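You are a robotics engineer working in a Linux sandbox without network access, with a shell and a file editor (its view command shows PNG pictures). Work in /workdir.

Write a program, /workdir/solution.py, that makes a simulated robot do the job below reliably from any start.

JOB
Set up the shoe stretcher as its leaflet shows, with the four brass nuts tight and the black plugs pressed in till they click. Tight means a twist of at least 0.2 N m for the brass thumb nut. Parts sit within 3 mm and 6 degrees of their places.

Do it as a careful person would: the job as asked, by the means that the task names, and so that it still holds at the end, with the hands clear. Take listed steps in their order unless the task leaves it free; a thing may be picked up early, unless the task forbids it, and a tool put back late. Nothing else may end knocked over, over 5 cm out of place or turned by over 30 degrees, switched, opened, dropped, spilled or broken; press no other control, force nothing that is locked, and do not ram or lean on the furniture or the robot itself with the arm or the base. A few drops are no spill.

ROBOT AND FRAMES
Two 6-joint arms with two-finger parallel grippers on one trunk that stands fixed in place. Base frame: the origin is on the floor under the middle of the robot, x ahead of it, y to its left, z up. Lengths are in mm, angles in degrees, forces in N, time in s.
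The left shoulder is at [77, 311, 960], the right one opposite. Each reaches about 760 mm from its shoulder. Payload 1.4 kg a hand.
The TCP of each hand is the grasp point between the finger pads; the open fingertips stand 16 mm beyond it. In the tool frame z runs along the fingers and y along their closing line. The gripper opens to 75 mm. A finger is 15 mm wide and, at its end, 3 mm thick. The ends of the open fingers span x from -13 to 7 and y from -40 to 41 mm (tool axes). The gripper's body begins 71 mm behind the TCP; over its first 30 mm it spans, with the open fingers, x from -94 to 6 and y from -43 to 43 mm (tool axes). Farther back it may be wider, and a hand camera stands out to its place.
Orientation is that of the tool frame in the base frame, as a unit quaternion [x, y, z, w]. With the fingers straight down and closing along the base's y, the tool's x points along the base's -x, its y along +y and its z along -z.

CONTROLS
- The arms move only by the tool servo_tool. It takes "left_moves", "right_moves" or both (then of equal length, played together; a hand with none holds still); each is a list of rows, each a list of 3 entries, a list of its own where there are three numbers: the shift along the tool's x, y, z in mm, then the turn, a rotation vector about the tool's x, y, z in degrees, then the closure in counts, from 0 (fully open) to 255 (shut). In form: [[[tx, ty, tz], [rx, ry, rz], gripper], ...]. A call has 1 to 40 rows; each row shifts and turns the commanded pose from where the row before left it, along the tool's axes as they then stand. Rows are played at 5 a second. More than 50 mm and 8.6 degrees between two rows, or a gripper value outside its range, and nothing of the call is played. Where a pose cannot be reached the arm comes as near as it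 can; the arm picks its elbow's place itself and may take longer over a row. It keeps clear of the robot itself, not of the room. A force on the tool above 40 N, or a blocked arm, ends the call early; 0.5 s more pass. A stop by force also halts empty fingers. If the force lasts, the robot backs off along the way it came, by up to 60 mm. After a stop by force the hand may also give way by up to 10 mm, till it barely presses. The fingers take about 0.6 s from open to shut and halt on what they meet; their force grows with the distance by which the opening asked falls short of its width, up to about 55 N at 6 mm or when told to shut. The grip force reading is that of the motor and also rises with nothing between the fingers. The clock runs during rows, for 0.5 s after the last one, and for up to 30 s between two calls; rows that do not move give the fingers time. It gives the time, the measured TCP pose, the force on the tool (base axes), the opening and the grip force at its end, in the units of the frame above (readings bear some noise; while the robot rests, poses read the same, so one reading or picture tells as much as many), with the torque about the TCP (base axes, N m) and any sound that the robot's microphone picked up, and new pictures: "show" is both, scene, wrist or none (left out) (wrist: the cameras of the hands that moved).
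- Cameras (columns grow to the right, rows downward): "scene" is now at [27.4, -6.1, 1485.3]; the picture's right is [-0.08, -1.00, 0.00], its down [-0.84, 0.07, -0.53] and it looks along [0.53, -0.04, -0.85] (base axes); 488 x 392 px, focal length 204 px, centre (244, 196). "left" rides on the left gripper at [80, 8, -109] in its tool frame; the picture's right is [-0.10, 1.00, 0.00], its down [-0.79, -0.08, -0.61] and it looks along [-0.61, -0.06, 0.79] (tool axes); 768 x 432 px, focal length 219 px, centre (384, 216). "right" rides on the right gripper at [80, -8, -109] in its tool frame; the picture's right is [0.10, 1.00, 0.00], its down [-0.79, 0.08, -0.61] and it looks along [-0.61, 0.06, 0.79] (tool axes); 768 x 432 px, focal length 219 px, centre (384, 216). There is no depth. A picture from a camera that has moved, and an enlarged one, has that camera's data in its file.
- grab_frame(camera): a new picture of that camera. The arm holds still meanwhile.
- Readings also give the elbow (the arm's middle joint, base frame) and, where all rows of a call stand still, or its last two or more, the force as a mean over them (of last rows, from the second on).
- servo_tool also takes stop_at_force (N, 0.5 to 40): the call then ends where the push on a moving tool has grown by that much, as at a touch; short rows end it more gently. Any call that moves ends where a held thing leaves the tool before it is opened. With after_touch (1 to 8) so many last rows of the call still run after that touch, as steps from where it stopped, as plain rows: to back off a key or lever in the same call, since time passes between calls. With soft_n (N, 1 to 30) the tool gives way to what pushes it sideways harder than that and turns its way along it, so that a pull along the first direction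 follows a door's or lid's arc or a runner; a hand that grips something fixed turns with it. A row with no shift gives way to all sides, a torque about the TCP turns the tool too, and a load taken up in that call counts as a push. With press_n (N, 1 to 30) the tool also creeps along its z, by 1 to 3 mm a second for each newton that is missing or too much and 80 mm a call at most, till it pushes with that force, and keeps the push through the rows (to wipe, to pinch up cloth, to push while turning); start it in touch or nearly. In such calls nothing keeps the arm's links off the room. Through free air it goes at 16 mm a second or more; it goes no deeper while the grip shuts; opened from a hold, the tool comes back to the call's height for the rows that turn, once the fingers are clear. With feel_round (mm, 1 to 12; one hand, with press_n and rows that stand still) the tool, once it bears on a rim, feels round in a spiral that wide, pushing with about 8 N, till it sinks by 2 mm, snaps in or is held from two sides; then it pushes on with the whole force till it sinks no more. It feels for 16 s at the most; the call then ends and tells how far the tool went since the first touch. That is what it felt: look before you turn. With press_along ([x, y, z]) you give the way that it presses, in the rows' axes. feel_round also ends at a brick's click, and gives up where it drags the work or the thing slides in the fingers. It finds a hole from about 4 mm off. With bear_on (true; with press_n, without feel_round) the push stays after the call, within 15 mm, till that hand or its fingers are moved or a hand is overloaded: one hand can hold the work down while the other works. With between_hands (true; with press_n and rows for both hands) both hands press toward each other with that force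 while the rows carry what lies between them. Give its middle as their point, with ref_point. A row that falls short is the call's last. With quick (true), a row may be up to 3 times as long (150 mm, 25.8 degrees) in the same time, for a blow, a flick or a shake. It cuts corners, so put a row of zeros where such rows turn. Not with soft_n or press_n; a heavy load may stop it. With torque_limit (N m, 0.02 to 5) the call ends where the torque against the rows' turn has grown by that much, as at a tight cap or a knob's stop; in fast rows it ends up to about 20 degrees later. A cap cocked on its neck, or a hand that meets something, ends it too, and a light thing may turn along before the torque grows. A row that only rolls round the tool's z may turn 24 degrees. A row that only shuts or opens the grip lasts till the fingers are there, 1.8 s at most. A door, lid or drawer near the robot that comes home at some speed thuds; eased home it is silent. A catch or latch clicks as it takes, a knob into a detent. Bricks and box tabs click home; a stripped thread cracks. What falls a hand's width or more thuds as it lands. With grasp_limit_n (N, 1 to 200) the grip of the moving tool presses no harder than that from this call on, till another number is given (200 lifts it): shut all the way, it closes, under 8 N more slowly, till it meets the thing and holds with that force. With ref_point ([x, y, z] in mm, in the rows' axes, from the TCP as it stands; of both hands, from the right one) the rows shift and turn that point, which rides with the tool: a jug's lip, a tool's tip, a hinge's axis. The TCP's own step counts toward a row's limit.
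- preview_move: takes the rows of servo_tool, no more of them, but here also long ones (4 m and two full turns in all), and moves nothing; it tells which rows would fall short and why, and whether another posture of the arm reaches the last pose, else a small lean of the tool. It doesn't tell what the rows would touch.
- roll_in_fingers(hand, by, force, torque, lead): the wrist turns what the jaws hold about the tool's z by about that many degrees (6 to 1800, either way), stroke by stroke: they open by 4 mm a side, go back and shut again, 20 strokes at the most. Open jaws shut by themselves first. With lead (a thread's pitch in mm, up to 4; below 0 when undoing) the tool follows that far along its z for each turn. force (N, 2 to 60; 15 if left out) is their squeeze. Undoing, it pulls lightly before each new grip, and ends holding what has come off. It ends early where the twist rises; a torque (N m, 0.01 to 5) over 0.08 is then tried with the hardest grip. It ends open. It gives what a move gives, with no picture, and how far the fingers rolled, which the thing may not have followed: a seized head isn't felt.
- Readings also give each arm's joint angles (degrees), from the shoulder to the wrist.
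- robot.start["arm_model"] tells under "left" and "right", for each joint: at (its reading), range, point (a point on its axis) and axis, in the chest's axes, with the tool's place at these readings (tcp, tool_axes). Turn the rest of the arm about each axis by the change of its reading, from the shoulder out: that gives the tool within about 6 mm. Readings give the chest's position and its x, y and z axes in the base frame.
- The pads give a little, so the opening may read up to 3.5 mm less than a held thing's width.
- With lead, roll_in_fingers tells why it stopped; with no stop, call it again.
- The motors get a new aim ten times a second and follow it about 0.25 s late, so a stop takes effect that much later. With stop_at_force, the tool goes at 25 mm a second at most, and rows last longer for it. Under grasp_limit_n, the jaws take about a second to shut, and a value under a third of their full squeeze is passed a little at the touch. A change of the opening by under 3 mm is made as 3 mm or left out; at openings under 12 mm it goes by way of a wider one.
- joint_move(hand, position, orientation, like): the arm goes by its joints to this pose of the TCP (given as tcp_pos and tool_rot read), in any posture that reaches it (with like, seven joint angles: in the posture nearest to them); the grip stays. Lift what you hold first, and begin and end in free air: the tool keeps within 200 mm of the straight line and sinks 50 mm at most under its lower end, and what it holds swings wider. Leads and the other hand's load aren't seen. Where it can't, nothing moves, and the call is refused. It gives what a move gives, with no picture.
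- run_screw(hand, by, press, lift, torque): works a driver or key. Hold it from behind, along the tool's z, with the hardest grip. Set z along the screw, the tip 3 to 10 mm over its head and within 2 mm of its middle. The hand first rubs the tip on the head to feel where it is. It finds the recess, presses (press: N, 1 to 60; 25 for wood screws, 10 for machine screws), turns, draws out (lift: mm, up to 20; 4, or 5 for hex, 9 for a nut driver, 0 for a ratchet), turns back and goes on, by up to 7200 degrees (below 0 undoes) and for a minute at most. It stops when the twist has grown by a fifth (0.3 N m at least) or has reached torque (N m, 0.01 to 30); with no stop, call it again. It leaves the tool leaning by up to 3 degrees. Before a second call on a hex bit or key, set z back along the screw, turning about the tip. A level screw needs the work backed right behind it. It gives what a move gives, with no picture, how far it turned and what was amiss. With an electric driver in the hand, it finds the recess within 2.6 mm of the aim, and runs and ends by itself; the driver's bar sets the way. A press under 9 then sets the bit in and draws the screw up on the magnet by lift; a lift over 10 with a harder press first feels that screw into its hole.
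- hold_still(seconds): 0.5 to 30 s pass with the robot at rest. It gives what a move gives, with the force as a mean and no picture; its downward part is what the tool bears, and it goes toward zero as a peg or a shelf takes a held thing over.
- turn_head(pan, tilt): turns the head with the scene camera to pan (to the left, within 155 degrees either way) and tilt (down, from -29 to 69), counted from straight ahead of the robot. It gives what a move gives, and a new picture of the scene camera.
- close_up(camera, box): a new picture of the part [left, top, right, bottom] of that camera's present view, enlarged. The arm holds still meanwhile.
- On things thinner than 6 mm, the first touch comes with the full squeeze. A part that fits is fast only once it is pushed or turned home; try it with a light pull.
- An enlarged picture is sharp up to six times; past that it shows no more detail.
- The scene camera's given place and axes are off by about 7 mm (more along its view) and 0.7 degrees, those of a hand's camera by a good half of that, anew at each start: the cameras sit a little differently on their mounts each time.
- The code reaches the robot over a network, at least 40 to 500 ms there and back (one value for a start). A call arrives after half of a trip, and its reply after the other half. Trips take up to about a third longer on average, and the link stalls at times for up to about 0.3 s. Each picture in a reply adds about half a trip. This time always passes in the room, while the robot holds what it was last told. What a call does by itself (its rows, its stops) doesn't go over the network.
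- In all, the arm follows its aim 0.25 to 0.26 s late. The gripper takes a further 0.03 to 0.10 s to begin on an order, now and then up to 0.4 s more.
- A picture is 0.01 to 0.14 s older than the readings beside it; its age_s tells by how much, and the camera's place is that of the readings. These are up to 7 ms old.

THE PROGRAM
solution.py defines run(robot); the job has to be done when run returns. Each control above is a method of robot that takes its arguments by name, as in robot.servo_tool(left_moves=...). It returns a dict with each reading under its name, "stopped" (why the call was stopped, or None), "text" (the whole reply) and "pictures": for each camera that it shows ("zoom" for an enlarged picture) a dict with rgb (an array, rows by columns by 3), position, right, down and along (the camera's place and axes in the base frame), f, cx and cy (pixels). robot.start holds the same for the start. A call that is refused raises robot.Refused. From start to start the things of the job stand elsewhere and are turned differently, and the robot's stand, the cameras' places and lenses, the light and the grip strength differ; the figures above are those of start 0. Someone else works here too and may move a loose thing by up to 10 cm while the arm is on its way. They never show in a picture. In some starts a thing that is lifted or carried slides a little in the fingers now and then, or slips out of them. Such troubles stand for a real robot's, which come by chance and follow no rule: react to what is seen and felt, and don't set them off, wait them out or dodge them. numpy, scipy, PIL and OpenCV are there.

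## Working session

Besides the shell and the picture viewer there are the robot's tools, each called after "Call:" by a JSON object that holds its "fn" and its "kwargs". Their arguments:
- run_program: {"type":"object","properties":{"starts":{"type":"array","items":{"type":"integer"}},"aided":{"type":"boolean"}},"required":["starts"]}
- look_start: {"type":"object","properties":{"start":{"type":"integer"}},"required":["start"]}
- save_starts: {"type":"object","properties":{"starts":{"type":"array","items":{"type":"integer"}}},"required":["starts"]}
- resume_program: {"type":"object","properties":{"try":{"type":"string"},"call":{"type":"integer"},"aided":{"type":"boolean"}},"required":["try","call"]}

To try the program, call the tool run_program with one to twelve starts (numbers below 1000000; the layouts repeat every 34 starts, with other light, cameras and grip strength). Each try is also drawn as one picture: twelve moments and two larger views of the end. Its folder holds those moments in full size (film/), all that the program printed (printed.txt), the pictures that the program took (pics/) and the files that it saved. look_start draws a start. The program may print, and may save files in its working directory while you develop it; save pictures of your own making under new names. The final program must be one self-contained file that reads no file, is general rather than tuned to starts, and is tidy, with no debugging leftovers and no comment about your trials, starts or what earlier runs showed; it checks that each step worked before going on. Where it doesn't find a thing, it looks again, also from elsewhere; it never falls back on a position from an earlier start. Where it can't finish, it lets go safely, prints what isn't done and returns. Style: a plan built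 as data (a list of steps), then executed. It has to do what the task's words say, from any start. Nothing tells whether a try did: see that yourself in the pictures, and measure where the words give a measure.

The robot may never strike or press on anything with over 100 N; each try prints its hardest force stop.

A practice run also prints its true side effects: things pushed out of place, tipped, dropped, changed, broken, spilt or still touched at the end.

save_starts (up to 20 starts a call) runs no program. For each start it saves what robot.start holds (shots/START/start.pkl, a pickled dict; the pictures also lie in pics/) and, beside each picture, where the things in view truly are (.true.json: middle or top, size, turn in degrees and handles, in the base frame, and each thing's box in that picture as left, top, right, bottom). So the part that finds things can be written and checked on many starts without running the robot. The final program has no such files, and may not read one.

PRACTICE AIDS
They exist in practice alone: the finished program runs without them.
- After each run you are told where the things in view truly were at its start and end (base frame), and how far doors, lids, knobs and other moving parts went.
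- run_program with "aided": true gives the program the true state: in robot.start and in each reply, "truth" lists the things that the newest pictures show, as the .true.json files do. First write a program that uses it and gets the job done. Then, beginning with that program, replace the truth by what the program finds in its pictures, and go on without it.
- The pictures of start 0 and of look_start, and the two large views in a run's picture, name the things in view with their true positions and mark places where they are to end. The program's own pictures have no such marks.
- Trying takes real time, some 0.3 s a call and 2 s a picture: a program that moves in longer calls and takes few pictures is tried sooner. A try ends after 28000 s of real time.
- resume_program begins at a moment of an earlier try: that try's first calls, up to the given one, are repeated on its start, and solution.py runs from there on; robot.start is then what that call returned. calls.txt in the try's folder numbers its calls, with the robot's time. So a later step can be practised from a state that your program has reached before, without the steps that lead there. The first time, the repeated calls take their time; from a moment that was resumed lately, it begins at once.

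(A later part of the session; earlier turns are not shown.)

```bash
cd /workdir && sed -n 1,290p src/i_hands.py
```

```text
# ---------------------------------------------------------------- handling

# Readings of the twist on a nut (N m), which include up to 0.2 of the joints' friction: the aim, and the least.
FIRM, TIGHT = .58, .46
# The cost of a grasp above which it pays to move other parts out of its way.
AWKWARD = 19.


class Hold:
    """A part in a hand; grasp is the tool's pose in the part's frame."""

    def __init__(self, arm, part, grasp):
        self.arm, self.part, self.grasp, self.width = arm, part, grasp, arm.gap + 1
        self.taken, self.source = resting(part.kind, 0, 0, 0) @ grasp, arm.tool()

    def pose(self):
        return self.arm.tool() @ inv(self.grasp)

    def laying_grasp(self):
        """The grasp to lay the part down with: the hand leans as when it took it, if the part will then settle flat."""
        pose = self.taken @ inv(self.grasp)
        if lean(pose @ inv(RESTING[self.part.kind])) > (10 if self.part.kind == "plug" else 25):
            return self.grasp
        sunk = max(TABLE - at(pose, self.part.shape.points)[:, 2].min(), 0)
        return inv(resting(self.part.kind, *spot(self.part.kind, pose))) @ shift(z=sunk) @ self.taken


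class Hands(Eyes):
    """Picks parts up, sets them down and fits them; aim is the arm and tool pose being worked toward."""

    hold = aim = None

    def move(self, arm, tool, step=8., rest=2):
        stopped = arm.line(shift(*-arm.bias) @ tool, step, rest=rest)
        if stopped:
            raise Trouble(stopped)

    def follow(self, arm, tools, press=0., **options):
        path = arm.calibration.joints(shift(*-arm.bias) @ tools)
        return arm.send(arm.lead(path) + arm.yielding(path, tools[0, :3, 3], press * DOWN), **options)

    def sink(self, arm, tool, height, tolerance):
        """Comes straight down to a pose from this height, again until the miss (along, across the fingers, up) is small."""
        across = turn("z", heading(tool @ turn("z", 90)) - 90)[:3, :3]
        for tries in range(8):
            if tries or arm.tool()[2, 3] < tool[2, 3] + height - 6:
                self.move(arm, shift(z=height) @ tool, 12, 1)
            self.move(arm, tool, 6, 3)
            miss = arm.tool()[:3, 3] - tool[:3, 3]
            note("sink", miss @ across, arm.bias)
            if 0 < miss[2] < 3.5 and arm.force[2] > 10:
                miss[2] = 0
            if tries and miss[2] > 3.5 and arm.force[2] > 7:
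                raise Trouble("the fingers have come down on something")
            arm.correct(miss)
            if (np.abs(miss @ across) < np.multiply(tolerance, 1 + tries / 10)).all():
                return
        raise Trouble("the hand did not get to its place")

    def best_tool(self, arm, part, pose, grasp, width, seated=False):
        return [x[0, 0] for x in best_spin(arm, self.room.relief(part), part.kind, pose[None], grasp[None], width, seated)]

    def choose(self, kind, seat):
        """The loose part of this kind that is easiest to bring to the seat."""
        if self.room.lost or not self.room.loose(kind):
            self.search(kind)
        parts = self.room.loose(kind)
        if len(parts) == 1:
            return parts[0]
        return min(parts, key=lambda part: Route(self.room, self.room.relief(part), part, seat).cost
                   + np.linalg.norm(part.middle() - seat[:3, 3]) / 200)

    def approach(self, part, goal):
        """Brings a hand over the part and looks at it there; gives the route that it is to take, or a drag."""
        looked = None
        for looks in range(9):
            reluctance = [0 if looked in (None, arm) else 2.5 * looks for arm in self.arms]
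            move = best_move(self.room, self.room.relief(part), part, goal, reluctance)
            note("route", part.kind, move.arm.name, move.cost, getattr(move, "way", None), getattr(move, "firm", None))
            if move.cost > AWKWARD and goal.ndim == 2 and looks < 5 and self.clear_round(part, goal, move.cost):
                looked = None
            elif not np.isfinite(move.cost):
                if not self.find_again(part) and looks:
                    raise Trouble(f"no way to grip the {part.kind} was found")
            elif looked is move.arm:
                self.aim = move.arm, move.tool
                return move
            else:
                looked = move.arm if self.inspect(part, move) else None
        raise Trouble(f"no hand settled on the {part.kind}")

    def inspect(self, part, move):
        """Looks at a part with the hand that is to take it; tells whether that has settled where it lies."""
        arm, tool = self.aim = move.arm, move.tool
        arm.set_grip(max(move.gap, 25))
        heights = np.arange(HOVER + 90 * ramp(-tool[2, 0], .3, .82), 19, -10)
        back = unit((arm.shoulder() - part.middle()) * (1, 1, 0)) * 30 * ramp(arm.calibration.joints(tool)[2], 65, 35)
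        q = arm.calibration.joints(shift(*back[:2], heights) @ tool)
        q = q[hand_room(arm, self.room.relief(), q, arm.gap, NOTHING) > 0]
        if len(q):
            self.travel(arm, q[0], rest=3)
        if not len(q) or not self.see_loose(arm, part):
            return not self.find_again(part)
        if part.ambiguous:
            self.find_again(part)
            part.ambiguous = False
            return False
        return True

    def clear_round(self, part, seat, cost):
        """Moves one of the loose parts that keep the hands from a part; tells whether there was one."""
        others = in_the_way(self.room, part, seat, cost)
        note("in the way", [other.kind for other in others])
        if others:
            other = min(others, key=lambda other: grip_costs(self.room, self.room.relief(other), other).min())
            self.move_aside(other, [zone(part.middle(), 190)])
        return bool(others)

    def move_aside(self, part, more):
        """Lays a loose part in a place that leaves room for these things (shape, pose)."""
        stops = self.room.stops(self.room.relief(part, more=more), part.kind)
        for _ in range(6 if len(stops) else 0):
            move = self.approach(part, stops)
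            if not isinstance(move, Drag):
                self.pick(part, move)
                return self.set_down(move.stops, move.rest)
            self.drag(part, move)
        raise Trouble(f"the {part.kind} could not be moved aside")

    def drag(self, part, drag):
        arm, tool = drag.arm, drag.tool
        arm.set_grip(0, rest=5)
        self.travel(arm, arm.calibration.joints(shift(z=25) @ tool), rest=1)
        self.sink(arm, shift(z=7) @ tool, 18, (1.6, 1.6, 2.5))
        self.move(arm, shift(z=-2) @ tool, 4)
        start = arm.tool()
        note("drag from", start[:3, 3] - tool[:3, 3], arm.force)
        steps = np.linspace(0, 1, int(np.linalg.norm(drag.way) / 4))[:, None]
        path = arm.calibration.joints(shift(*(steps * drag.way).T) @ start)
        points = at(start, (0, 0, 16)) + steps * drag.way
        stopped = arm.send(arm.lead(path) + [arm.yielding(q, point, 3.5 * DOWN + 1.5 * unit(drag.way)) for q, point in zip(path, points)])
        note("dragged", stopped, arm.tool()[:3, 3] - start[:3, 3], arm.force)
        part.pose, part.ambiguous = shift(*(arm.tool() - start)[:2, 3]) @ part.pose, part.kind == "plug"
        self.move(arm, shift(z=30) @ arm.tool(), 6)

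    def pick(self, part, route):
        arm, tool, gap, small = route.arm, route.tool, route.gap, part.kind in ("plug", "nut")
        depth = at(part.pose, part.shape.points)[:, 2].max() - at(tool, (0, 0, 16))[2] + 9
        if abs(arm.gap - gap) > 1.5:
            arm.set_grip(gap)
        self.travel(arm, arm.calibration.joints(shift(z=max(HOVER, depth + 15)) @ tool), rest=1)
        self.sink(arm, shift(z=depth) @ tool, 18, (3, (gap - route.width) / 4, 3))
        self.sink(arm, tool, depth, (1.8, 1.3, 1.5) if small else (4, 3, 2))
        grasp = route.grasp @ twist(untwist(inv(tool) @ arm.tool()) * (1, 0, 1, 0, 1, 0))
        if small:
            arm.set_grip(0, rest=10, grasp_limit_n=6)
            note("touched", arm.gap)
        arm.set_grip(0, rest=6, grasp_limit_n=200)
        note("gripped", arm.gap, route.width)
        if arm.gap < .6 * min(route.width, GRASPS[part.kind].width.min()) - 2:
            self.let_go(arm, gap)
            raise Trouble(f"the {part.kind} was missed")
        self.hold, part.tip = Hold(arm, part, grasp), np.eye(4)
        self.move(arm, shift(z=25) @ arm.tool(), rest=3)

    def fetch(self, part, seat):
        """Gets a part into a hand so that it can be fitted; gives the seat as turned for that hand, and the opening there."""
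        for _ in range(8):
            route = self.approach(part, seat)
            if isinstance(route, Drag):
                self.drag(part, route)
                continue
            self.pick(part, route)
            hold = self.hold
            seen = self.see_held(hold.arm, part, hold.grasp)
            if seen is None:
                self.carry(shift(z=catches(part.kind, seat)[0] + 60) @ hold.pose())
                seen = self.see_held(hold.arm, part, hold.grasp)
            if seen is not None:
                hold.grasp = seen
                cost, tool, gap = self.best_tool(hold.arm, part, shift(z=2) @ seat, seen, hold.width, True)
                note("fit cost", cost)
                if route.firm and cost < route.rest.min(initial=np.inf) + 3:
                    return shift(*seat[:3, 3]) @ turn("z", heading(tool @ inv(seen))), gap
            self.set_down(route.stops, route.rest)
        raise Trouble(f"the {part.kind} could not be held the right way")

    def bring_in(self):
        """Rakes the parts that lie beyond the hands' reach nearer."""
        if self.room.lost:
            self.search()
        for part in sorted(self.room.loose(*NEEDED), key=self.room.remoteness):
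            if self.room.remoteness(part) > REACH:
                self.find_again(part)
            for _ in range(7):
                rake = self.room.remoteness(part) > REACH and best_rake(self.room, part)
                if not rake:
                    break
                if rake.met:
                    other = min(rake.met, key=lambda other: grip_costs(self.room, self.room.relief(other), other).min())
                    self.move_aside(other, [zone(place, 130) for place in (part.middle() + rake.way, *at(rake.path[::6], [(-70, 0, 0)])[:, 0])])
                else:
                    self.rake(part, rake)

    def rake(self, part, rake):
        self.fetch(rake.toe, rake.path[0])
        arm, rake = self.hold.arm, Rake(self.room, part, rake.toe, self.hold.grasp)
        if np.isfinite(rake.cost) and not rake.met:
            tools = rake.path @ self.hold.grasp
            self.carry(shift(z=HOVER) @ rake.path[0])
            self.sink(arm, tools[0], HOVER, (5, 3, 3))
            stopped = self.follow(arm, tools[1:])
            note("raked", stopped, arm.tool()[:3, 3] - tools[-1, :3, 3], arm.force)
            part.pose, part.ambiguous = shift(*rake.way) @ part.pose, part.kind == "plug"
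            self.move(arm, shift(*-.1 * rake.way[:2], HOVER) @ arm.tool(), 5)
        self.set_down()
        self.find_again(part)

    def make_room(self, kind, coming):
        """Moves the loose parts of a kind that the coming ones (kind, seat) would shut in."""
        if self.room.lost:
            self.search(kind)
        more = [(SHAPES[other], seat) for other, seat in coming]
        for part in self.room.loose(kind):
            now, later = (grip_costs(self.room, self.room.relief(part, more=things), part).min() for things in ((), more))
            if later > now + 3:
                self.move_aside(part, more)

    def carry(self, pose):
        hold = self.hold
        q = hold.arm.calibration.joints(pose @ hold.grasp)
        self.travel(hold.arm, q, at(inv(hold.grasp), SURFACES[hold.part.kind]), hold.part, rest=3)

    def let_go(self, arm, gap):
        arm.set_grip(gap)
        self.hold = None
        self.move(arm, shift(z=HOVER) @ arm.tool(), 6)

    def set_down(self, stops=(), rest=0.):
        """Lays the held part on the table, at the stop from which the rest of its way is cheapest."""
        arm, part, relief = self.hold.arm, self.hold.part, self.room.relief(self.hold.part)
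        if not len(stops):
            stops, rest = self.room.stops(relief, part.kind), 0.
        grasp = self.hold.laying_grasp()
        cost, tools, gaps = (x[:, 0] for x in best_spin(arm, relief, part.kind, shift(z=3) @ stops, grasp[None], self.hold.width))
        k = (cost + rest + np.linalg.norm(tools[:, :2, 3] - arm.tool()[:2, 3], axis=1) / 1000).argmin()
        note("set down", cost[k], (cost + rest)[k], np.array(spot(part.kind, stops[k])))
        if not np.isfinite(cost[k]):
            return self.tip_off()
        self.aim = arm, tools[k]
        self.carry(shift(z=HOVER) @ tools[k] @ inv(self.hold.grasp))
        self.move(arm, shift(z=-5) @ tools[k], 5)
        note("laid", untwist(inv(tools[k]) @ arm.tool()), arm.force)
        part.pose = resting(part.kind, *spot(part.kind, arm.tool() @ inv(grasp)))
        arm.send([arm.q], rest=1)
        self.let_go(arm, gaps[k])

    def put_back(self):
        """Lays the held part down where it was taken."""
        hold = self.hold
        self.carry(shift(z=HOVER) @ hold.source @ inv(hold.grasp))
        self.move(hold.arm, hold.source, 5)
        self.let_go(hold.arm, hold.width + 10)
        self.room.lose(hold.part)

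    def tip_off(self):
        """Lets go of a part that cannot be laid flat, low over the table and leaning toward its proper side."""
        hold, arm, part, relief = self.hold, self.hold.arm, self.hold.part, self.room.relief(self.hold.part)
        costs, heights = releases(arm, part.kind, hold.grasp, hold.width)
        best = np.argsort(costs)[:40:2]
        spots = np.array([shift(x, y, TABLE) @ turn("z", np.arange(0, 360, 20.))
                          for x, y in self.room.free_spots(relief, 30, 10)]).reshape(-1, 1, 4, 4)
        poses = spots @ shift(z=heights[best]) @ leaning(part.kind, DOWNS[best])
        cost, gap = assess(arm, relief, poses @ hold.grasp, hold.width)
        cost += costs[best] + ROOM_COST[relief.room(at(poses, SURFACES[part.kind]), 0, 0)] + np.arange(len(spots))[:, None] / 60
        if not np.isfinite(cost).any():
            raise Trouble(f"there is no place to lay the {part.kind}")
        k = np.unravel_index(cost.argmin(), cost.shape)
        note("tip off", cost[k], DOWNS[best[k[1]]], heights[best[k[1]]], float(LIES[part.kind].turns[best[k[1]]]), DOWNS[best[k[1]]] @ hold.grasp[:3, :3])
        self.aim = arm, poses[k] @ hold.grasp
        self.carry(shift(z=HOVER) @ poses[k])
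        self.move(arm, shift(z=-5) @ poses[k] @ hold.grasp, 5)
        part.pose, self.hold = hold.pose(), None
        self.room.upset.add(part.kind)
        for more in (8, 20):
            arm.set_grip(hold.width + more, rest=6)
        self.move(arm, shift(z=15) @ arm.tool() @ shift(z=-45), 4)
        self.find_again(part, fallen=True)
```

```bash
cd /workdir && sed -n 291,530p src/i_hands.py
```

```text
    def push(self, arm, point, forces, rest=3):
        """Presses down with these forces in turn at a point of the hand; the reason if the robot stopped.

        Far out the push leans away from the wrist, which is too soft to bear it otherwise."""
        lever = point - arm.calibration.frames(arm.q)[3][:3, 3]
        slope = lever[:2] / -lever[2]
        way = np.r_[unit(slope) * np.clip(np.linalg.norm(slope) - .16, 0, .3), -1]
        return arm.send([arm.q + arm.yielding(arm.q, point, force * way) for force in forces], rest=rest)

    def shake(self, pose, strength):
        """Bears down on the held part while rocking it sideways and about its upright axis."""
        arm, place = self.hold.arm, self.hold.pose()[:3, 3]
        phase = np.linspace(0, 4 * np.pi, 33)[1:]
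        sideways = (3.5 + strength) * np.sin(phase)[:, None] * np.where(phase[:, None] <= 2 * np.pi, (1, 0, 0), (0, 1, 0))
        poses = shift(*place) @ turn("z", (1 + .8 * strength) * np.sin(1.5 * phase)) @ frame(pose[:3, :3], (0, 0, 0))
        path = arm.calibration.joints(poses @ self.hold.grasp)
        leads = [arm.yielding(q, place, force + (3 + strength) * DOWN) for q, force in zip(path, sideways)]
        stopped = arm.send(arm.lead(path) + leads, rest=1)
        if stopped:
            raise Trouble(stopped)

    def look_again(self):
        """Measures anew where the hand is and how the part lies in it."""
        hold = self.hold
        self.see_plate(hold.arm, hold.arm.look())
        seen = self.see_held(hold.arm, hold.part, hold.grasp)
        if seen is None:
            raise Trouble(f"the {hold.part.kind} is not seen in the hand")
        hold.grasp = seen

    def thread_on(self, seat):
        """Lowers the held part until it has caught its first pin or hole."""
        hold, arm, top, hunt = self.hold, self.hold.arm, catches(self.hold.part.kind, seat)[0], Hunt()
        self.aim = arm, seat @ hold.grasp
        self.carry(shift(z=top + 20) @ seat)
        for tries in range(30):
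            aim = shift(*hunt.aim()) @ seat
            if tries % 5 == 0:
                self.look_again()
                if not np.isfinite(assess(arm, self.room.relief(hold.part), (shift(z=8) @ seat @ hold.grasp)[None], hold.width - 4, top + 8)[0][0]):
                    raise Trouble(f"the {hold.part.kind} has turned in the fingers")
                self.move(arm, shift(z=top + 16) @ aim @ hold.grasp, 12, 1)
            self.move(arm, shift(z=top - 5.5) @ aim @ hold.grasp, 5)
            miss = hold.pose()[:3, 3] - aim[:3, 3]
            note("peck", miss - (0, 0, top), hunt.aim(), arm.bias, untwist(inv(aim) @ hold.pose())[3:], arm.force)
            if miss[2] < top - 2.6 - ramp(np.linalg.norm(miss[:2]), 1.5, 3.5):
                return
            hunt.missed(miss[:2] + hunt.aim())
            arm.correct(miss * (1, 1, 0))
            self.move(arm, shift(*hunt.aim(), top + 16) @ seat @ hold.grasp, 12, 3 if tries % 5 == 4 else 1)
        raise Trouble(f"the {hold.part.kind} did not catch")

    def work_down(self, seat, pitched):
        """Slides a part that has caught down its pins, shaking it where it sticks; gives the height left, if it is on them."""
        def height():
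            return hold.pose()[2, 3] - seat[2, 3]

        hold, stuck = self.hold, 0
        while height() > 2.6 and stuck < 4:
            before = height()
            level = max([level for level in catches(hold.part.kind, seat) if level < before + 2.2] + [3])
            pose = pitched if level > 3 else seat
            if stuck:
                self.shake(pose, stuck)
            else:
                self.move(hold.arm, shift(z=level - 5.5) @ pose @ hold.grasp, 5)
            note("down", stuck, level, untwist(inv(seat) @ hold.pose()), hold.arm.force)
            if np.linalg.norm((hold.pose() - seat)[:2, 3]) > 5.5:
                return np.inf
            stuck = 0 if height() < level - 2.2 or height() < before - 2.5 and stuck else stuck + 1
        return height()

    def slide_on(self, kind, seat):
        """Fits a part over its pins."""
        part = self.choose(kind, seat)
        seat, gap = self.fetch(part, seat)
        arm, pitched = self.hold.arm, seat @ turn("y", -3.5 * ("toe" in kind))
        for _ in range(4):
            self.thread_on(pitched)
            if self.work_down(seat, pitched) < 4:
                part.pose, part.fitted, grasp = seat, True, self.hold.grasp
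                self.let_go(arm, gap)
                height = self.see_fitted(arm, part)
                if height < 4:
                    return
                part.pose, part.fitted = shift(z=height) @ seat, False
                self.travel(arm, arm.calibration.joints(shift(z=HOVER) @ part.pose @ grasp))
                self.sink(arm, part.pose @ grasp, HOVER, (3, 2, 2))
                arm.set_grip(0, rest=6)
                self.hold = Hold(arm, part, grasp)
            self.move(arm, shift(z=catches(kind, seat)[0] + 20 + (seat - self.hold.pose())[2, 3]) @ arm.tool())
        raise Trouble(f"the {kind} sticks on its pins")

    def touch_pose(self, point, without=None):
        """The arm and the tool's pose that best set the shut fingertips on a point."""
        tools, relief, choices = tips_on(point, range(-15, 50, 5)), self.room.relief(without), []
        for arm in self.arms:
            for cost, tool, q in zip(assess(arm, relief, tools, 0.)[0], tools, arm.calibration.joints(tools)):
                if np.isfinite(cost):
                    choices.append((cost + 3 * np.linalg.norm(arm.yielding(q, point, DOWN)[3:]), arm, tool))
        if not choices:
            raise Trouble("no hand can get there")
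        return min(choices, key=lambda choice: choice[0])[1:]

    def plug_in(self, kind, seat):
        """Stands a plug in its hole."""
        part = self.choose(kind, seat)
        seat, gap = self.fetch(part, seat)
        arm = self.hold.arm
        self.link.heard.clear()
        self.thread_on(seat)
        self.move(arm, shift(z=-1) @ seat @ self.hold.grasp, 5)
        note("in", untwist(inv(seat) @ self.hold.pose()), arm.force)
        part.pose, part.fitted = shift(z=2) @ seat, True
        self.let_go(arm, gap)
        self.see_fitted(arm, part)

    def clicked(self):
        return any("snap" in sound or "click" in sound for sound in self.link.heard)

    def press_home(self, kind, seat):
        """Presses a plug that stands in its hole until it clicks."""
        part = self.room.fitted(kind, seat)
        if self.clicked():
            return
        arm, tool = self.aim = self.touch_pose(at(part.pose, (0, 0, 13)), part)
        self.travel(arm, arm.calibration.joints(shift(z=30) @ tool), rest=3)
        self.see_plate(arm, arm.look())
        fit = track(self.close_look(arm, part, 10), part.shape, inv(arm.camera()) @ part.pose, spread(1.5, 1.5, .7, 1, 1, .01),
                    self.cover(arm, part)[:1], (4, 2.5, 1.5, 1))
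        off = (arm.camera() @ fit.pose)[:3, 3] - part.pose[:3, 3]
        note("standing", fit.share, off)
        tool, top = shift(*off[:2]) @ tool, at(part.pose, (0, 0, 13))
        arm.set_grip(0, rest=5)
        self.sink(arm, shift(z=4) @ tool, 14, (1.8, 1.3, 2.5))
        self.move(arm, shift(z=-2) @ tool, 4)
        for force in (8, 13, 17, 20, 23, 26):
            stopped = self.push(arm, top, (force - 3, force))
            note("push", force, arm.tool()[:3, 3] - tool[:3, 3], arm.force)
            slid_off = tool[2, 3] - arm.tool()[2, 3] > 3.5 + force / 2
            if self.clicked() or stopped or slid_off:
                break
        self.push(arm, top, np.multiply((.6, .3, 0), max(arm.force[2], 0)), 0)
        self.move(arm, shift(z=30) @ tool)
        if not self.clicked():
            raise Trouble("the plug did not click")
        part.pose = shift(z=-2) @ part.pose

    def longest_stroke(self, part, seat):
        """The arm and the tool's poses for the longest clockwise turn of a nut."""
        relief, choices = self.room.relief(part), []
        for arm in self.arms:
            yaws = arm.bearing(seat[:3, 3]) + np.arange(120, -121, -7.5)
            for tilt in (0, 8, 14, 20, 26, 32, 38):
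                hand = hand_pose(0, tilt)
                grasp = shift(-at(hand, BITE)[0], 0, 5.5 - at(hand, [(-5, 0, 16), (6.5, 0, 16)])[:, 2].min()) @ hand
                tools = seat @ turn("z", yaws) @ grasp
                cost = assess(arm, relief, tools, 27., 30)[0]
                for run, in ndimage.find_objects(ndimage.label(cost < 2)[0]):
                    choices.append((len(cost[run]) - tilt / 4 - cost[run].sum() / 2, arm, tools[run]))
        _, arm, tools = max(choices, key=lambda choice: choice[0], default=(0, None, ()))
        if len(tools) < 7:
            raise Trouble("no hand can turn the nut")
        return arm, tools

    def grip_nut(self, arm, force):
        arm.set_grip(0, rest=6, grasp_limit_n=force)
        if not 22 < arm.gap < 29:
            raise Trouble("the nut is not between the fingers")

    def run_down(self, arm, tools):
        """One stroke on a nut, and the way back; tells whether the nut has met resistance."""
        self.grip_nut(arm, 35)
        stopped = self.follow(arm, tools[1:], 2., torque_limit=.25)
        resists = arm.torque[2] > .35 or bool(stopped)
        note("stroke", stopped, arm.torque[2], arm.gap)
        arm.set_grip(38, rest=3)
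        reached = np.abs(wrap(heading(tools) - heading(arm.tool()))).argmin()
        stopped = self.follow(arm, tools[reached::-1])
        if stopped:
            raise Trouble(stopped)
        note("back", arm.tool()[:3, 3] - tools[0, :3, 3], arm.bias)
        arm.correct(arm.tool()[:3, 3] - tools[0, :3, 3])
        return resists

    def wind_up(self, arm, tools):
        """Turns a nut on in small steps with the hardest grip; gives the highest twist that the motors read."""
        self.grip_nut(arm, 200)
        most = 0
        for tool in [tool @ twist(untwist(inv(tool) @ following) * part)
                     for tool, following in zip(tools[:6], tools[1:]) for part in (.5, 1)]:
            if self.follow(arm, tool[None]):
                raise Trouble("the arm stopped while tightening")
            most = max(most, arm.torque[2])
            note("wind", arm.torque[2])
            if most > FIRM:
                break
        arm.set_grip(38, rest=3)
        return most

    def tighten(self, kind, seat):
        """Screws a nut down its post until it is tight."""
        part = self.room.fitted(kind, seat)
        arm, tools = self.longest_stroke(part, seat)
        self.aim = arm, tools[0]
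        note("strokes", arm.name, len(tools), lean(tools[0]))
        arm.set_grip(40)
        self.travel(arm, arm.calibration.joints(shift(z=30) @ tools[0]), rest=3)
        self.see_plate(arm, arm.look())
        self.sink(arm, tools[0], 30, (2.5, 2.5, 2))
        for _ in range(int(4000 / (7.5 * len(tools))) + 2):
            if self.run_down(arm, tools):
                most = self.wind_up(arm, tools)
                if most > TIGHT:
                    break
                self.follow(arm, tools[6::-1])
        else:
            raise Trouble("the nut does not get tight")
        self.let_go(arm, 40)
        part.pose = seat
        if self.see_fitted(arm, part) > 4:
            raise Trouble("the nut is tight but not down")


class Hunt:
    """Where a pin or hole may be, given the places where a part has missed it."""

    PLACES = np.stack(np.meshgrid(*[np.arange(-5, 5.1, .5)] * 2, indexing="ij"), -1)

    def __init__(self):
        self.chance = (1 + (self.PLACES ** 2).sum(-1) / 3) ** -2.5

    def missed(self, place):
        self.chance *= 1 - .8 * ramp(np.linalg.norm(self.PLACES - place, axis=-1), 1.8, .6)

    def aim(self):
        return self.PLACES.reshape(-1, 2)[ndimage.gaussian_filter(self.chance, 2).argmax()]
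```

```bash
cd /workdir && cat src/h_job.py
```

```text
# ---------------------------------------------------------------- looking

NOTHING = np.zeros((0, 3))
# Places of the hand over the plate (x, outward, z, inward heading, tilt) from which it is calibrated.
CALIBRATION_VIEWS = ((-120, 90, 170, 20, 15), (-40, 100, 130, 45, 25), (-60, 60, 130, 100, 15), (0, 160, 110, 80, 35),
                     (0, 90, 120, 0, 35), (-90, 40, 110, -40, 20), (-130, 70, 110, 0, -10), (-60, 120, 110, 0, 45))


def note(*words):
    pass


def widths_for(doubt):
    deviation = np.sqrt(doubt[:3, :3].trace() + 4 * doubt[3:, 3:].trace())
    return [width for width in (40, 28, 20, 14, 9, 6, 3) if width < 2.5 * deviation + 3] + [1.5, 1]


class Eyes:
    """Keeps the knowledge of the room and the arms' calibration up to date."""

    def __init__(self, robot):
        self.link = Link(robot)
        self.arms = list(self.link.arms.values())
        for arm in self.arms:
            arm.white = white_of(robot.start["pictures"][arm.name]["rgb"])
        self.room = self.head = None

    def travel(self, arm, q, held=NOTHING, without=None, rest=2):
        """Takes the arm to joint angles q round everything known, with the other arm out of the way."""
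        for other in self.arms:
            if other is not arm:
                self.park(other)
        if not within(q, 0):
            raise Trouble("the place is out of reach")
        if np.abs(q - arm.q).max() > 25:
            arm.bias, arm.misses = np.zeros(3), 0
        for _ in range(3):
            stopped = arm.send(arm.lead(plan_way(arm, self.room.relief(without), q, max(arm.gap, 1.), held)), rest=rest)
            if stopped:
                raise Trouble(stopped)
            miss = untwist(inv(links(arm.sign, q)[6]) @ arm.measured)
            if np.linalg.norm(miss[:3]) < 12 and np.linalg.norm(miss[3:]) < 2.5:
                return
            note("travel missed", miss)
            arm.relax()
        raise Trouble("the arm did not get to its place")

    def park(self, arm):
        if np.abs(arm.q - PARKED).max() > 6:
            way = plan_way(arm, self.room.relief(), PARKED, max(arm.gap, 1.), NOTHING) if self.room else arm.swing_path(arm.q, PARKED)
            arm.send(arm.lead(way))

    def overview(self):
        for arm in self.arms:
            self.park(arm)
        self.link.call("turn_head", pan=2, tilt=60)
        return View(self.link.overview(SEARCHED))

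    def survey(self):
        view = self.overview()
        plate = find_plate(view)
        if plate is None:
            raise Trouble("the base plate was not found")
        self.head, plate = inv(plate), view.given @ plate
        robot = inv(shift(*plate[:2, 3], 757) @ turn("z", heading(plate)))
        for arm in self.arms:
            arm.calibration.base = robot
        self.room = Room(find_slab(view, self.head, robot), self.arms, table_plan(view, self.head))
        self.take_in(find_parts(view, self.head, ways_to_lie(SHAPES), *self.room.bounds()))
        self.room.survey()

    def missing(self):
        return [kind for kind in SHAPES if sum(part.kind == kind for part in self.room.parts) < STOCK[kind]]

    def take_in(self, found, least=SURE, most=99):
        """Adds newly found parts as far as the kit has them.

        Places where something new has turned up are trusted; those beyond reach, or looked at in vain, are doubted."""
        def merit(part):
            far = ramp(self.room.remoteness(part), 750, 800)
            return (part.merit + .3 * any(np.linalg.norm(place - part.middle()[:2]) < 25 for place in newcomers) - .5 * far
                    - .55 * sum(np.linalg.norm((place - part.middle())[:2]) < 12 for place in self.room.denied))

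        newcomers = self.room.newcomers() if self.room.upset else []
        supported, count = self.room.support(), len(self.room.parts)
        for part in sorted(found, key=merit, reverse=True):
            if merit(part) > least and part.kind in self.missing() and supported(part) and len(self.room.parts) < count + most:
                self.room.parts.append(part)

    def cover(self, arm, without=None):
        """What may stand in the way of the hand camera's view."""
        world = inv(arm.camera())
        return [(hand_shape(arm.gap + 1), inv(arm.calibration.camera())), (SLAB, world @ self.room.robot @ shift(3)),
                *((part.shape, world @ part.pose) for part in self.room.parts if part is not without)]

    def see_plate(self, arm, view, least=.3):
        calibration, guess = arm.calibration, inv(arm.camera())
        doubt = carried(calibration.camera_doubt(arm.q, arm.play), guess)
        fit = track(view, PLATE, guess, doubt, self.cover(arm), widths_for(doubt))
        note("plate", fit.share, fit.holes, fit.length, untwist(inv(arm.tool()) @ inv(calibration.camera() @ fit.pose)))
        if fit.share > least and fit.length > 300 * least:
            calibration.learn(arm.q, arm.play, fit)
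            return True
        return False

    def calibrate(self, side):
        arm = self.link.arms[side]
        calibration, good = arm.calibration, 0
        arm.set_grip(75)
        for x, y, z, yaw, tilt in CALIBRATION_VIEWS:
            poses = shift(x - np.arange(0, 200, 20.), -arm.sign * y, z) @ hand_pose(arm.sign * yaw, tilt)
            q = calibration.joints(poses)
            q = q[within(q, 8)]
            q = q[hand_room(arm, self.room.relief(), q, 75., NOTHING) == len(Relief.MARGINS)]
            if len(q):
                self.travel(arm, q[0], rest=4)
                view = arm.look()
                good += self.see_plate(arm, view, .5)
                tool = inv(calibration.camera())
                doubt = carried(calibration.doubt[18:24, 18:24], tool) + spread(.3, .3, .3, .1, .1, .1)
                fit = track(view, fingers_shape(arm.gap), tool, doubt, [(Shape([Solid(PALM)]), tool)], (8, 5, 3, 1.5, 1))
                if fit.share > .5:
                    calibration.learn_fingers(fit)
        if good < 4:
            raise Trouble(f"the {arm.name} hand's camera could not be calibrated")

    def close_look(self, arm, part, margin):
        return arm.look(at(part.pose, part.shape.centre) + box((-1, 1), (-1, 1), (-.6, .6)) * (.75 * part.shape.radius + margin))

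    def see_loose(self, arm, part, least=.78):
        """Refines a loose part's pose, and which way up it lies; tells whether the part is there."""
        view, camera, cover = self.close_look(arm, part, 16), arm.camera(), self.cover(arm, part)
        flat, fit = settle(view, camera, part.kind, part.pose @ inv(part.tip), cover, (12, 8, 5, 3, 1.5, 1, 1), part.tip)
        (*place, yaw), level = spot(part.kind, flat), shift(z=rise(part.kind, flat))
        choices, rivals = [(flat, fit, part.tip)], []
        if part.kind == "plug" and fit.share > .1 and (fit.share < .8 or part.ambiguous):
            rivals = list(product(map(tipped, (0, 30, 68, 90)), range(0, 360, 30)))
        elif part.kind in self.room.upset:
            rivals = [(tip, yaw) for tip in (np.eye(4), *LIES[part.kind].tips) if tip[2, 2] * part.tip[2, 2] < -.9]
        for tip, yaw in rivals:
            guess = level @ resting(part.kind, *place, yaw)
            choices.append((*settle(view, camera, part.kind, guess, cover, (7, 4, 2.5, 1.5, 1), tip), tip))
        merits = [fit.share - lean(tip) / 2000 + .08 * (part.kind != "plug") * fit.length / part.shape.radius for _, fit, tip in choices]
        flat, fit, tip = choices[np.argmax(merits)]
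        note("rival", np.array(merits[:2]) * 100)
        if rivals and part.kind == "plug":
            part.ambiguous = any(merit > max(merits) - .08 and (a @ b)[:3, 2] @ (flat @ tip)[:3, 2] < .5
                                 for merit, (a, _, b) in zip(merits, choices))
        note("loose", part.kind, fit.share, fit.holes, fit.length / part.shape.radius, float(lean(tip)), np.subtract(spot(part.kind, flat), spot(part.kind, part.pose @ inv(part.tip))))
        seen = fit.share + .15 * (fit.holes > .8) > least and fit.length > 2 * part.shape.radius
        if seen:
            part.pose, part.tip = flat @ tip, tip
        return seen

    def see_held(self, arm, part, grasp):
        """The tool's pose in the frame of the part that it holds, or None. A slide in the fingers must show clearly."""
        part.pose = arm.tool() @ inv(grasp)
        view, mount, best = self.close_look(arm, part, 10), arm.calibration.camera(), None
        firm, slid = (carried(spread(*deviations), inv(grasp)) for deviations in ((1.5, .7, 1.5, 1.5, 2.5, 2), (6, 1, 6, 3, 12, 6)))
        for doubt, widths in ((firm, (2.5, 1.5, 1, 1)), (firm, widths_for(firm / 9)), (slid, widths_for(slid / 9))):
            fit = track(view, part.shape, inv(grasp @ mount), doubt, self.cover(arm, part), widths)
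            note("held", part.kind, fit.share, fit.holes, untwist(inv(grasp) @ inv(mount @ fit.pose)))
            if best is None or fit.share > best.share + .06 and (fit.share > .92 or best.share < .42):
                best = fit
        # The polished wedge mirrors what is round it, which hides much of its outline.
        return inv(mount @ best.pose) if best.share > (.25 if part.kind == "wedge" else .42) else None

    def see_fitted(self, arm, part):
        """How far a part sits above where it was put; looks from elsewhere before it gives the part up."""
        doubt = spread(.5, .5, 3, 1, 1, .01) if part.kind in ("plug", "nut") else spread(1.2, 1.2, 3, 2, 2, 2)
        for again in (False, True):
            arm = again and self.look_over(part.middle()) or arm
            view = self.close_look(arm, part, 16)
            for height in (1.5, 9, 17, 27, 35, 47):
                fit = track(view, part.shape, inv(arm.camera()) @ shift(z=height) @ part.pose, doubt, self.cover(arm, part),
                            (6, 4, 2.5, 1.5, 1))
                off = untwist(inv(part.pose) @ arm.camera() @ fit.pose)
                note("fitted", part.kind, fit.share, fit.holes, fit.length, off)
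                if fit.share > (.45 if height < 2 else .65) and np.linalg.norm(off[:2]) < 5:
                    return off[2] - 1.5
        self.room.lose(part)
        raise Trouble(f"the {part.kind} is not on its seat")

    def look_over(self, point):
        """Brings a hand's camera high over a point, to a new place each time; gives the arm, or None if none gets there."""
        hands = hand_pose(np.arange(0, 360, 30.)[:, None], np.arange(-25, 56, 10.)).reshape(-1, 4, 4)
        relief, choices = self.room.relief(), []
        for arm, (spot_seen, added) in product(self.arms, (((0, -90, 220), 0), ((0, -150, 235), 2.5))):
            tools = shift(*(point - at(hands @ arm.calibration.mount, [spot_seen])[:, 0]).T) @ hands
            eyes = (tools @ arm.calibration.mount)[:, :3, 3]
            robot = inv(self.room.robot)
            hidden = [SLAB.solids[0].hides(eye, at(robot, [point]), 20.)[0] for eye in at(robot, eyes)]
            cost = assess(arm, relief, tools, 58., 0)[0] + 8 * (1 - unit(eyes - point)[:, 2]) + 5. * np.array(hidden)
            choices.append((cost.min() + added + (np.abs(arm.q - PARKED).max() < 6) / 2, arm, tools[cost.argmin()]))
        cost, arm, tool = min(choices, key=lambda choice: choice[0])
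        if not np.isfinite(cost):
            return None
        arm.shunned.append(tool)
        self.travel(arm, arm.calibration.joints(tool), rest=3)
        return arm

    def find_round(self, arm, point, kinds, *without):
        """The parts that a hand's camera finds round a point, on the table or on other things."""
        view = arm.look(point + box((-140, 140), (-140, 140), (0,)))
        return find_parts(view, arm.camera(), ways_to_lie(kinds, self.room.upset), point[:2] - 125, point[:2] + 125, self.cover(arm)[:2],
                          [part for part in self.room.parts if part not in without], self.room.support(*without))

    def find_again(self, part, fallen=False):
        """Looks for a part from high over the place where it was; tells whether it has moved."""
        place, tip = part.middle(), part.tip
        arm = self.look_over(place)
        if fallen or not (arm and self.see_loose(arm, part)):
            found = self.find_round(arm, place, [part.kind], part) if arm else []
            note("round", [(round(float(x.merit), 2), round(float(lean(x.tip))), x.middle() - place) for x in found[:3]])
            if found:
                best = max(found, key=lambda other: other.merit - np.linalg.norm(other.middle() - place) / 400)
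                part.pose, part.tip, part.ambiguous = best.pose, best.tip, best.ambiguous
            if not found or not self.see_loose(arm, part, .6):
                self.room.lose(part)
                raise Trouble(f"the {part.kind} is not seen where it was")
        return np.linalg.norm(part.middle() - place) > 10 or lean(inv(tip) @ part.tip) > 1

    def scan(self, places):
        """Looks for missing parts round these places with the hands' cameras."""
        found = []
        for x, y in places:
            point, kinds = np.array([x, y, TABLE]), [kind for kind in self.missing() if kind in NEEDED]
            arm = kinds and self.look_over(point)
            if arm:
                found += self.find_round(arm, point, kinds)
                self.take_in(found)
        self.room.survey()
        return found

    def scan_front(self):
        """Scans along the robot's front, where the head's camera does not see."""
        return self.scan(at(self.room.robot, box((200,), (0, -190, 190, -380, 380), (0,)))[:, :2])

    def search(self, kind=None):
        """Looks everywhere for missing parts; doubtful finds count only if they are of this kind and there is no other."""
        view = self.overview()
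        places = [place[:2] for place in self.room.lost]
        self.room.plan, self.room.lost = table_plan(view, self.head), []
        self.room.survey()
        found = find_parts(view, self.head, ways_to_lie(self.missing()), *self.room.bounds(), known=self.room.parts)
        self.take_in(found)
        self.room.survey()
        note("newcomers", *self.room.newcomers(), "lost", *places)
        found += self.scan(self.room.newcomers() + places) + self.scan_front() + self.scan(box((-80, 70), (-70, 70), (0,))[:, :2])
        self.take_in([part for part in found if part.kind == kind], SURE if self.room.loose(kind) else .85, 1)
        self.room.survey()
        if kind and not self.room.loose(kind):
            self.room.denied = []
            raise Trouble(f"no {kind} was found")
```

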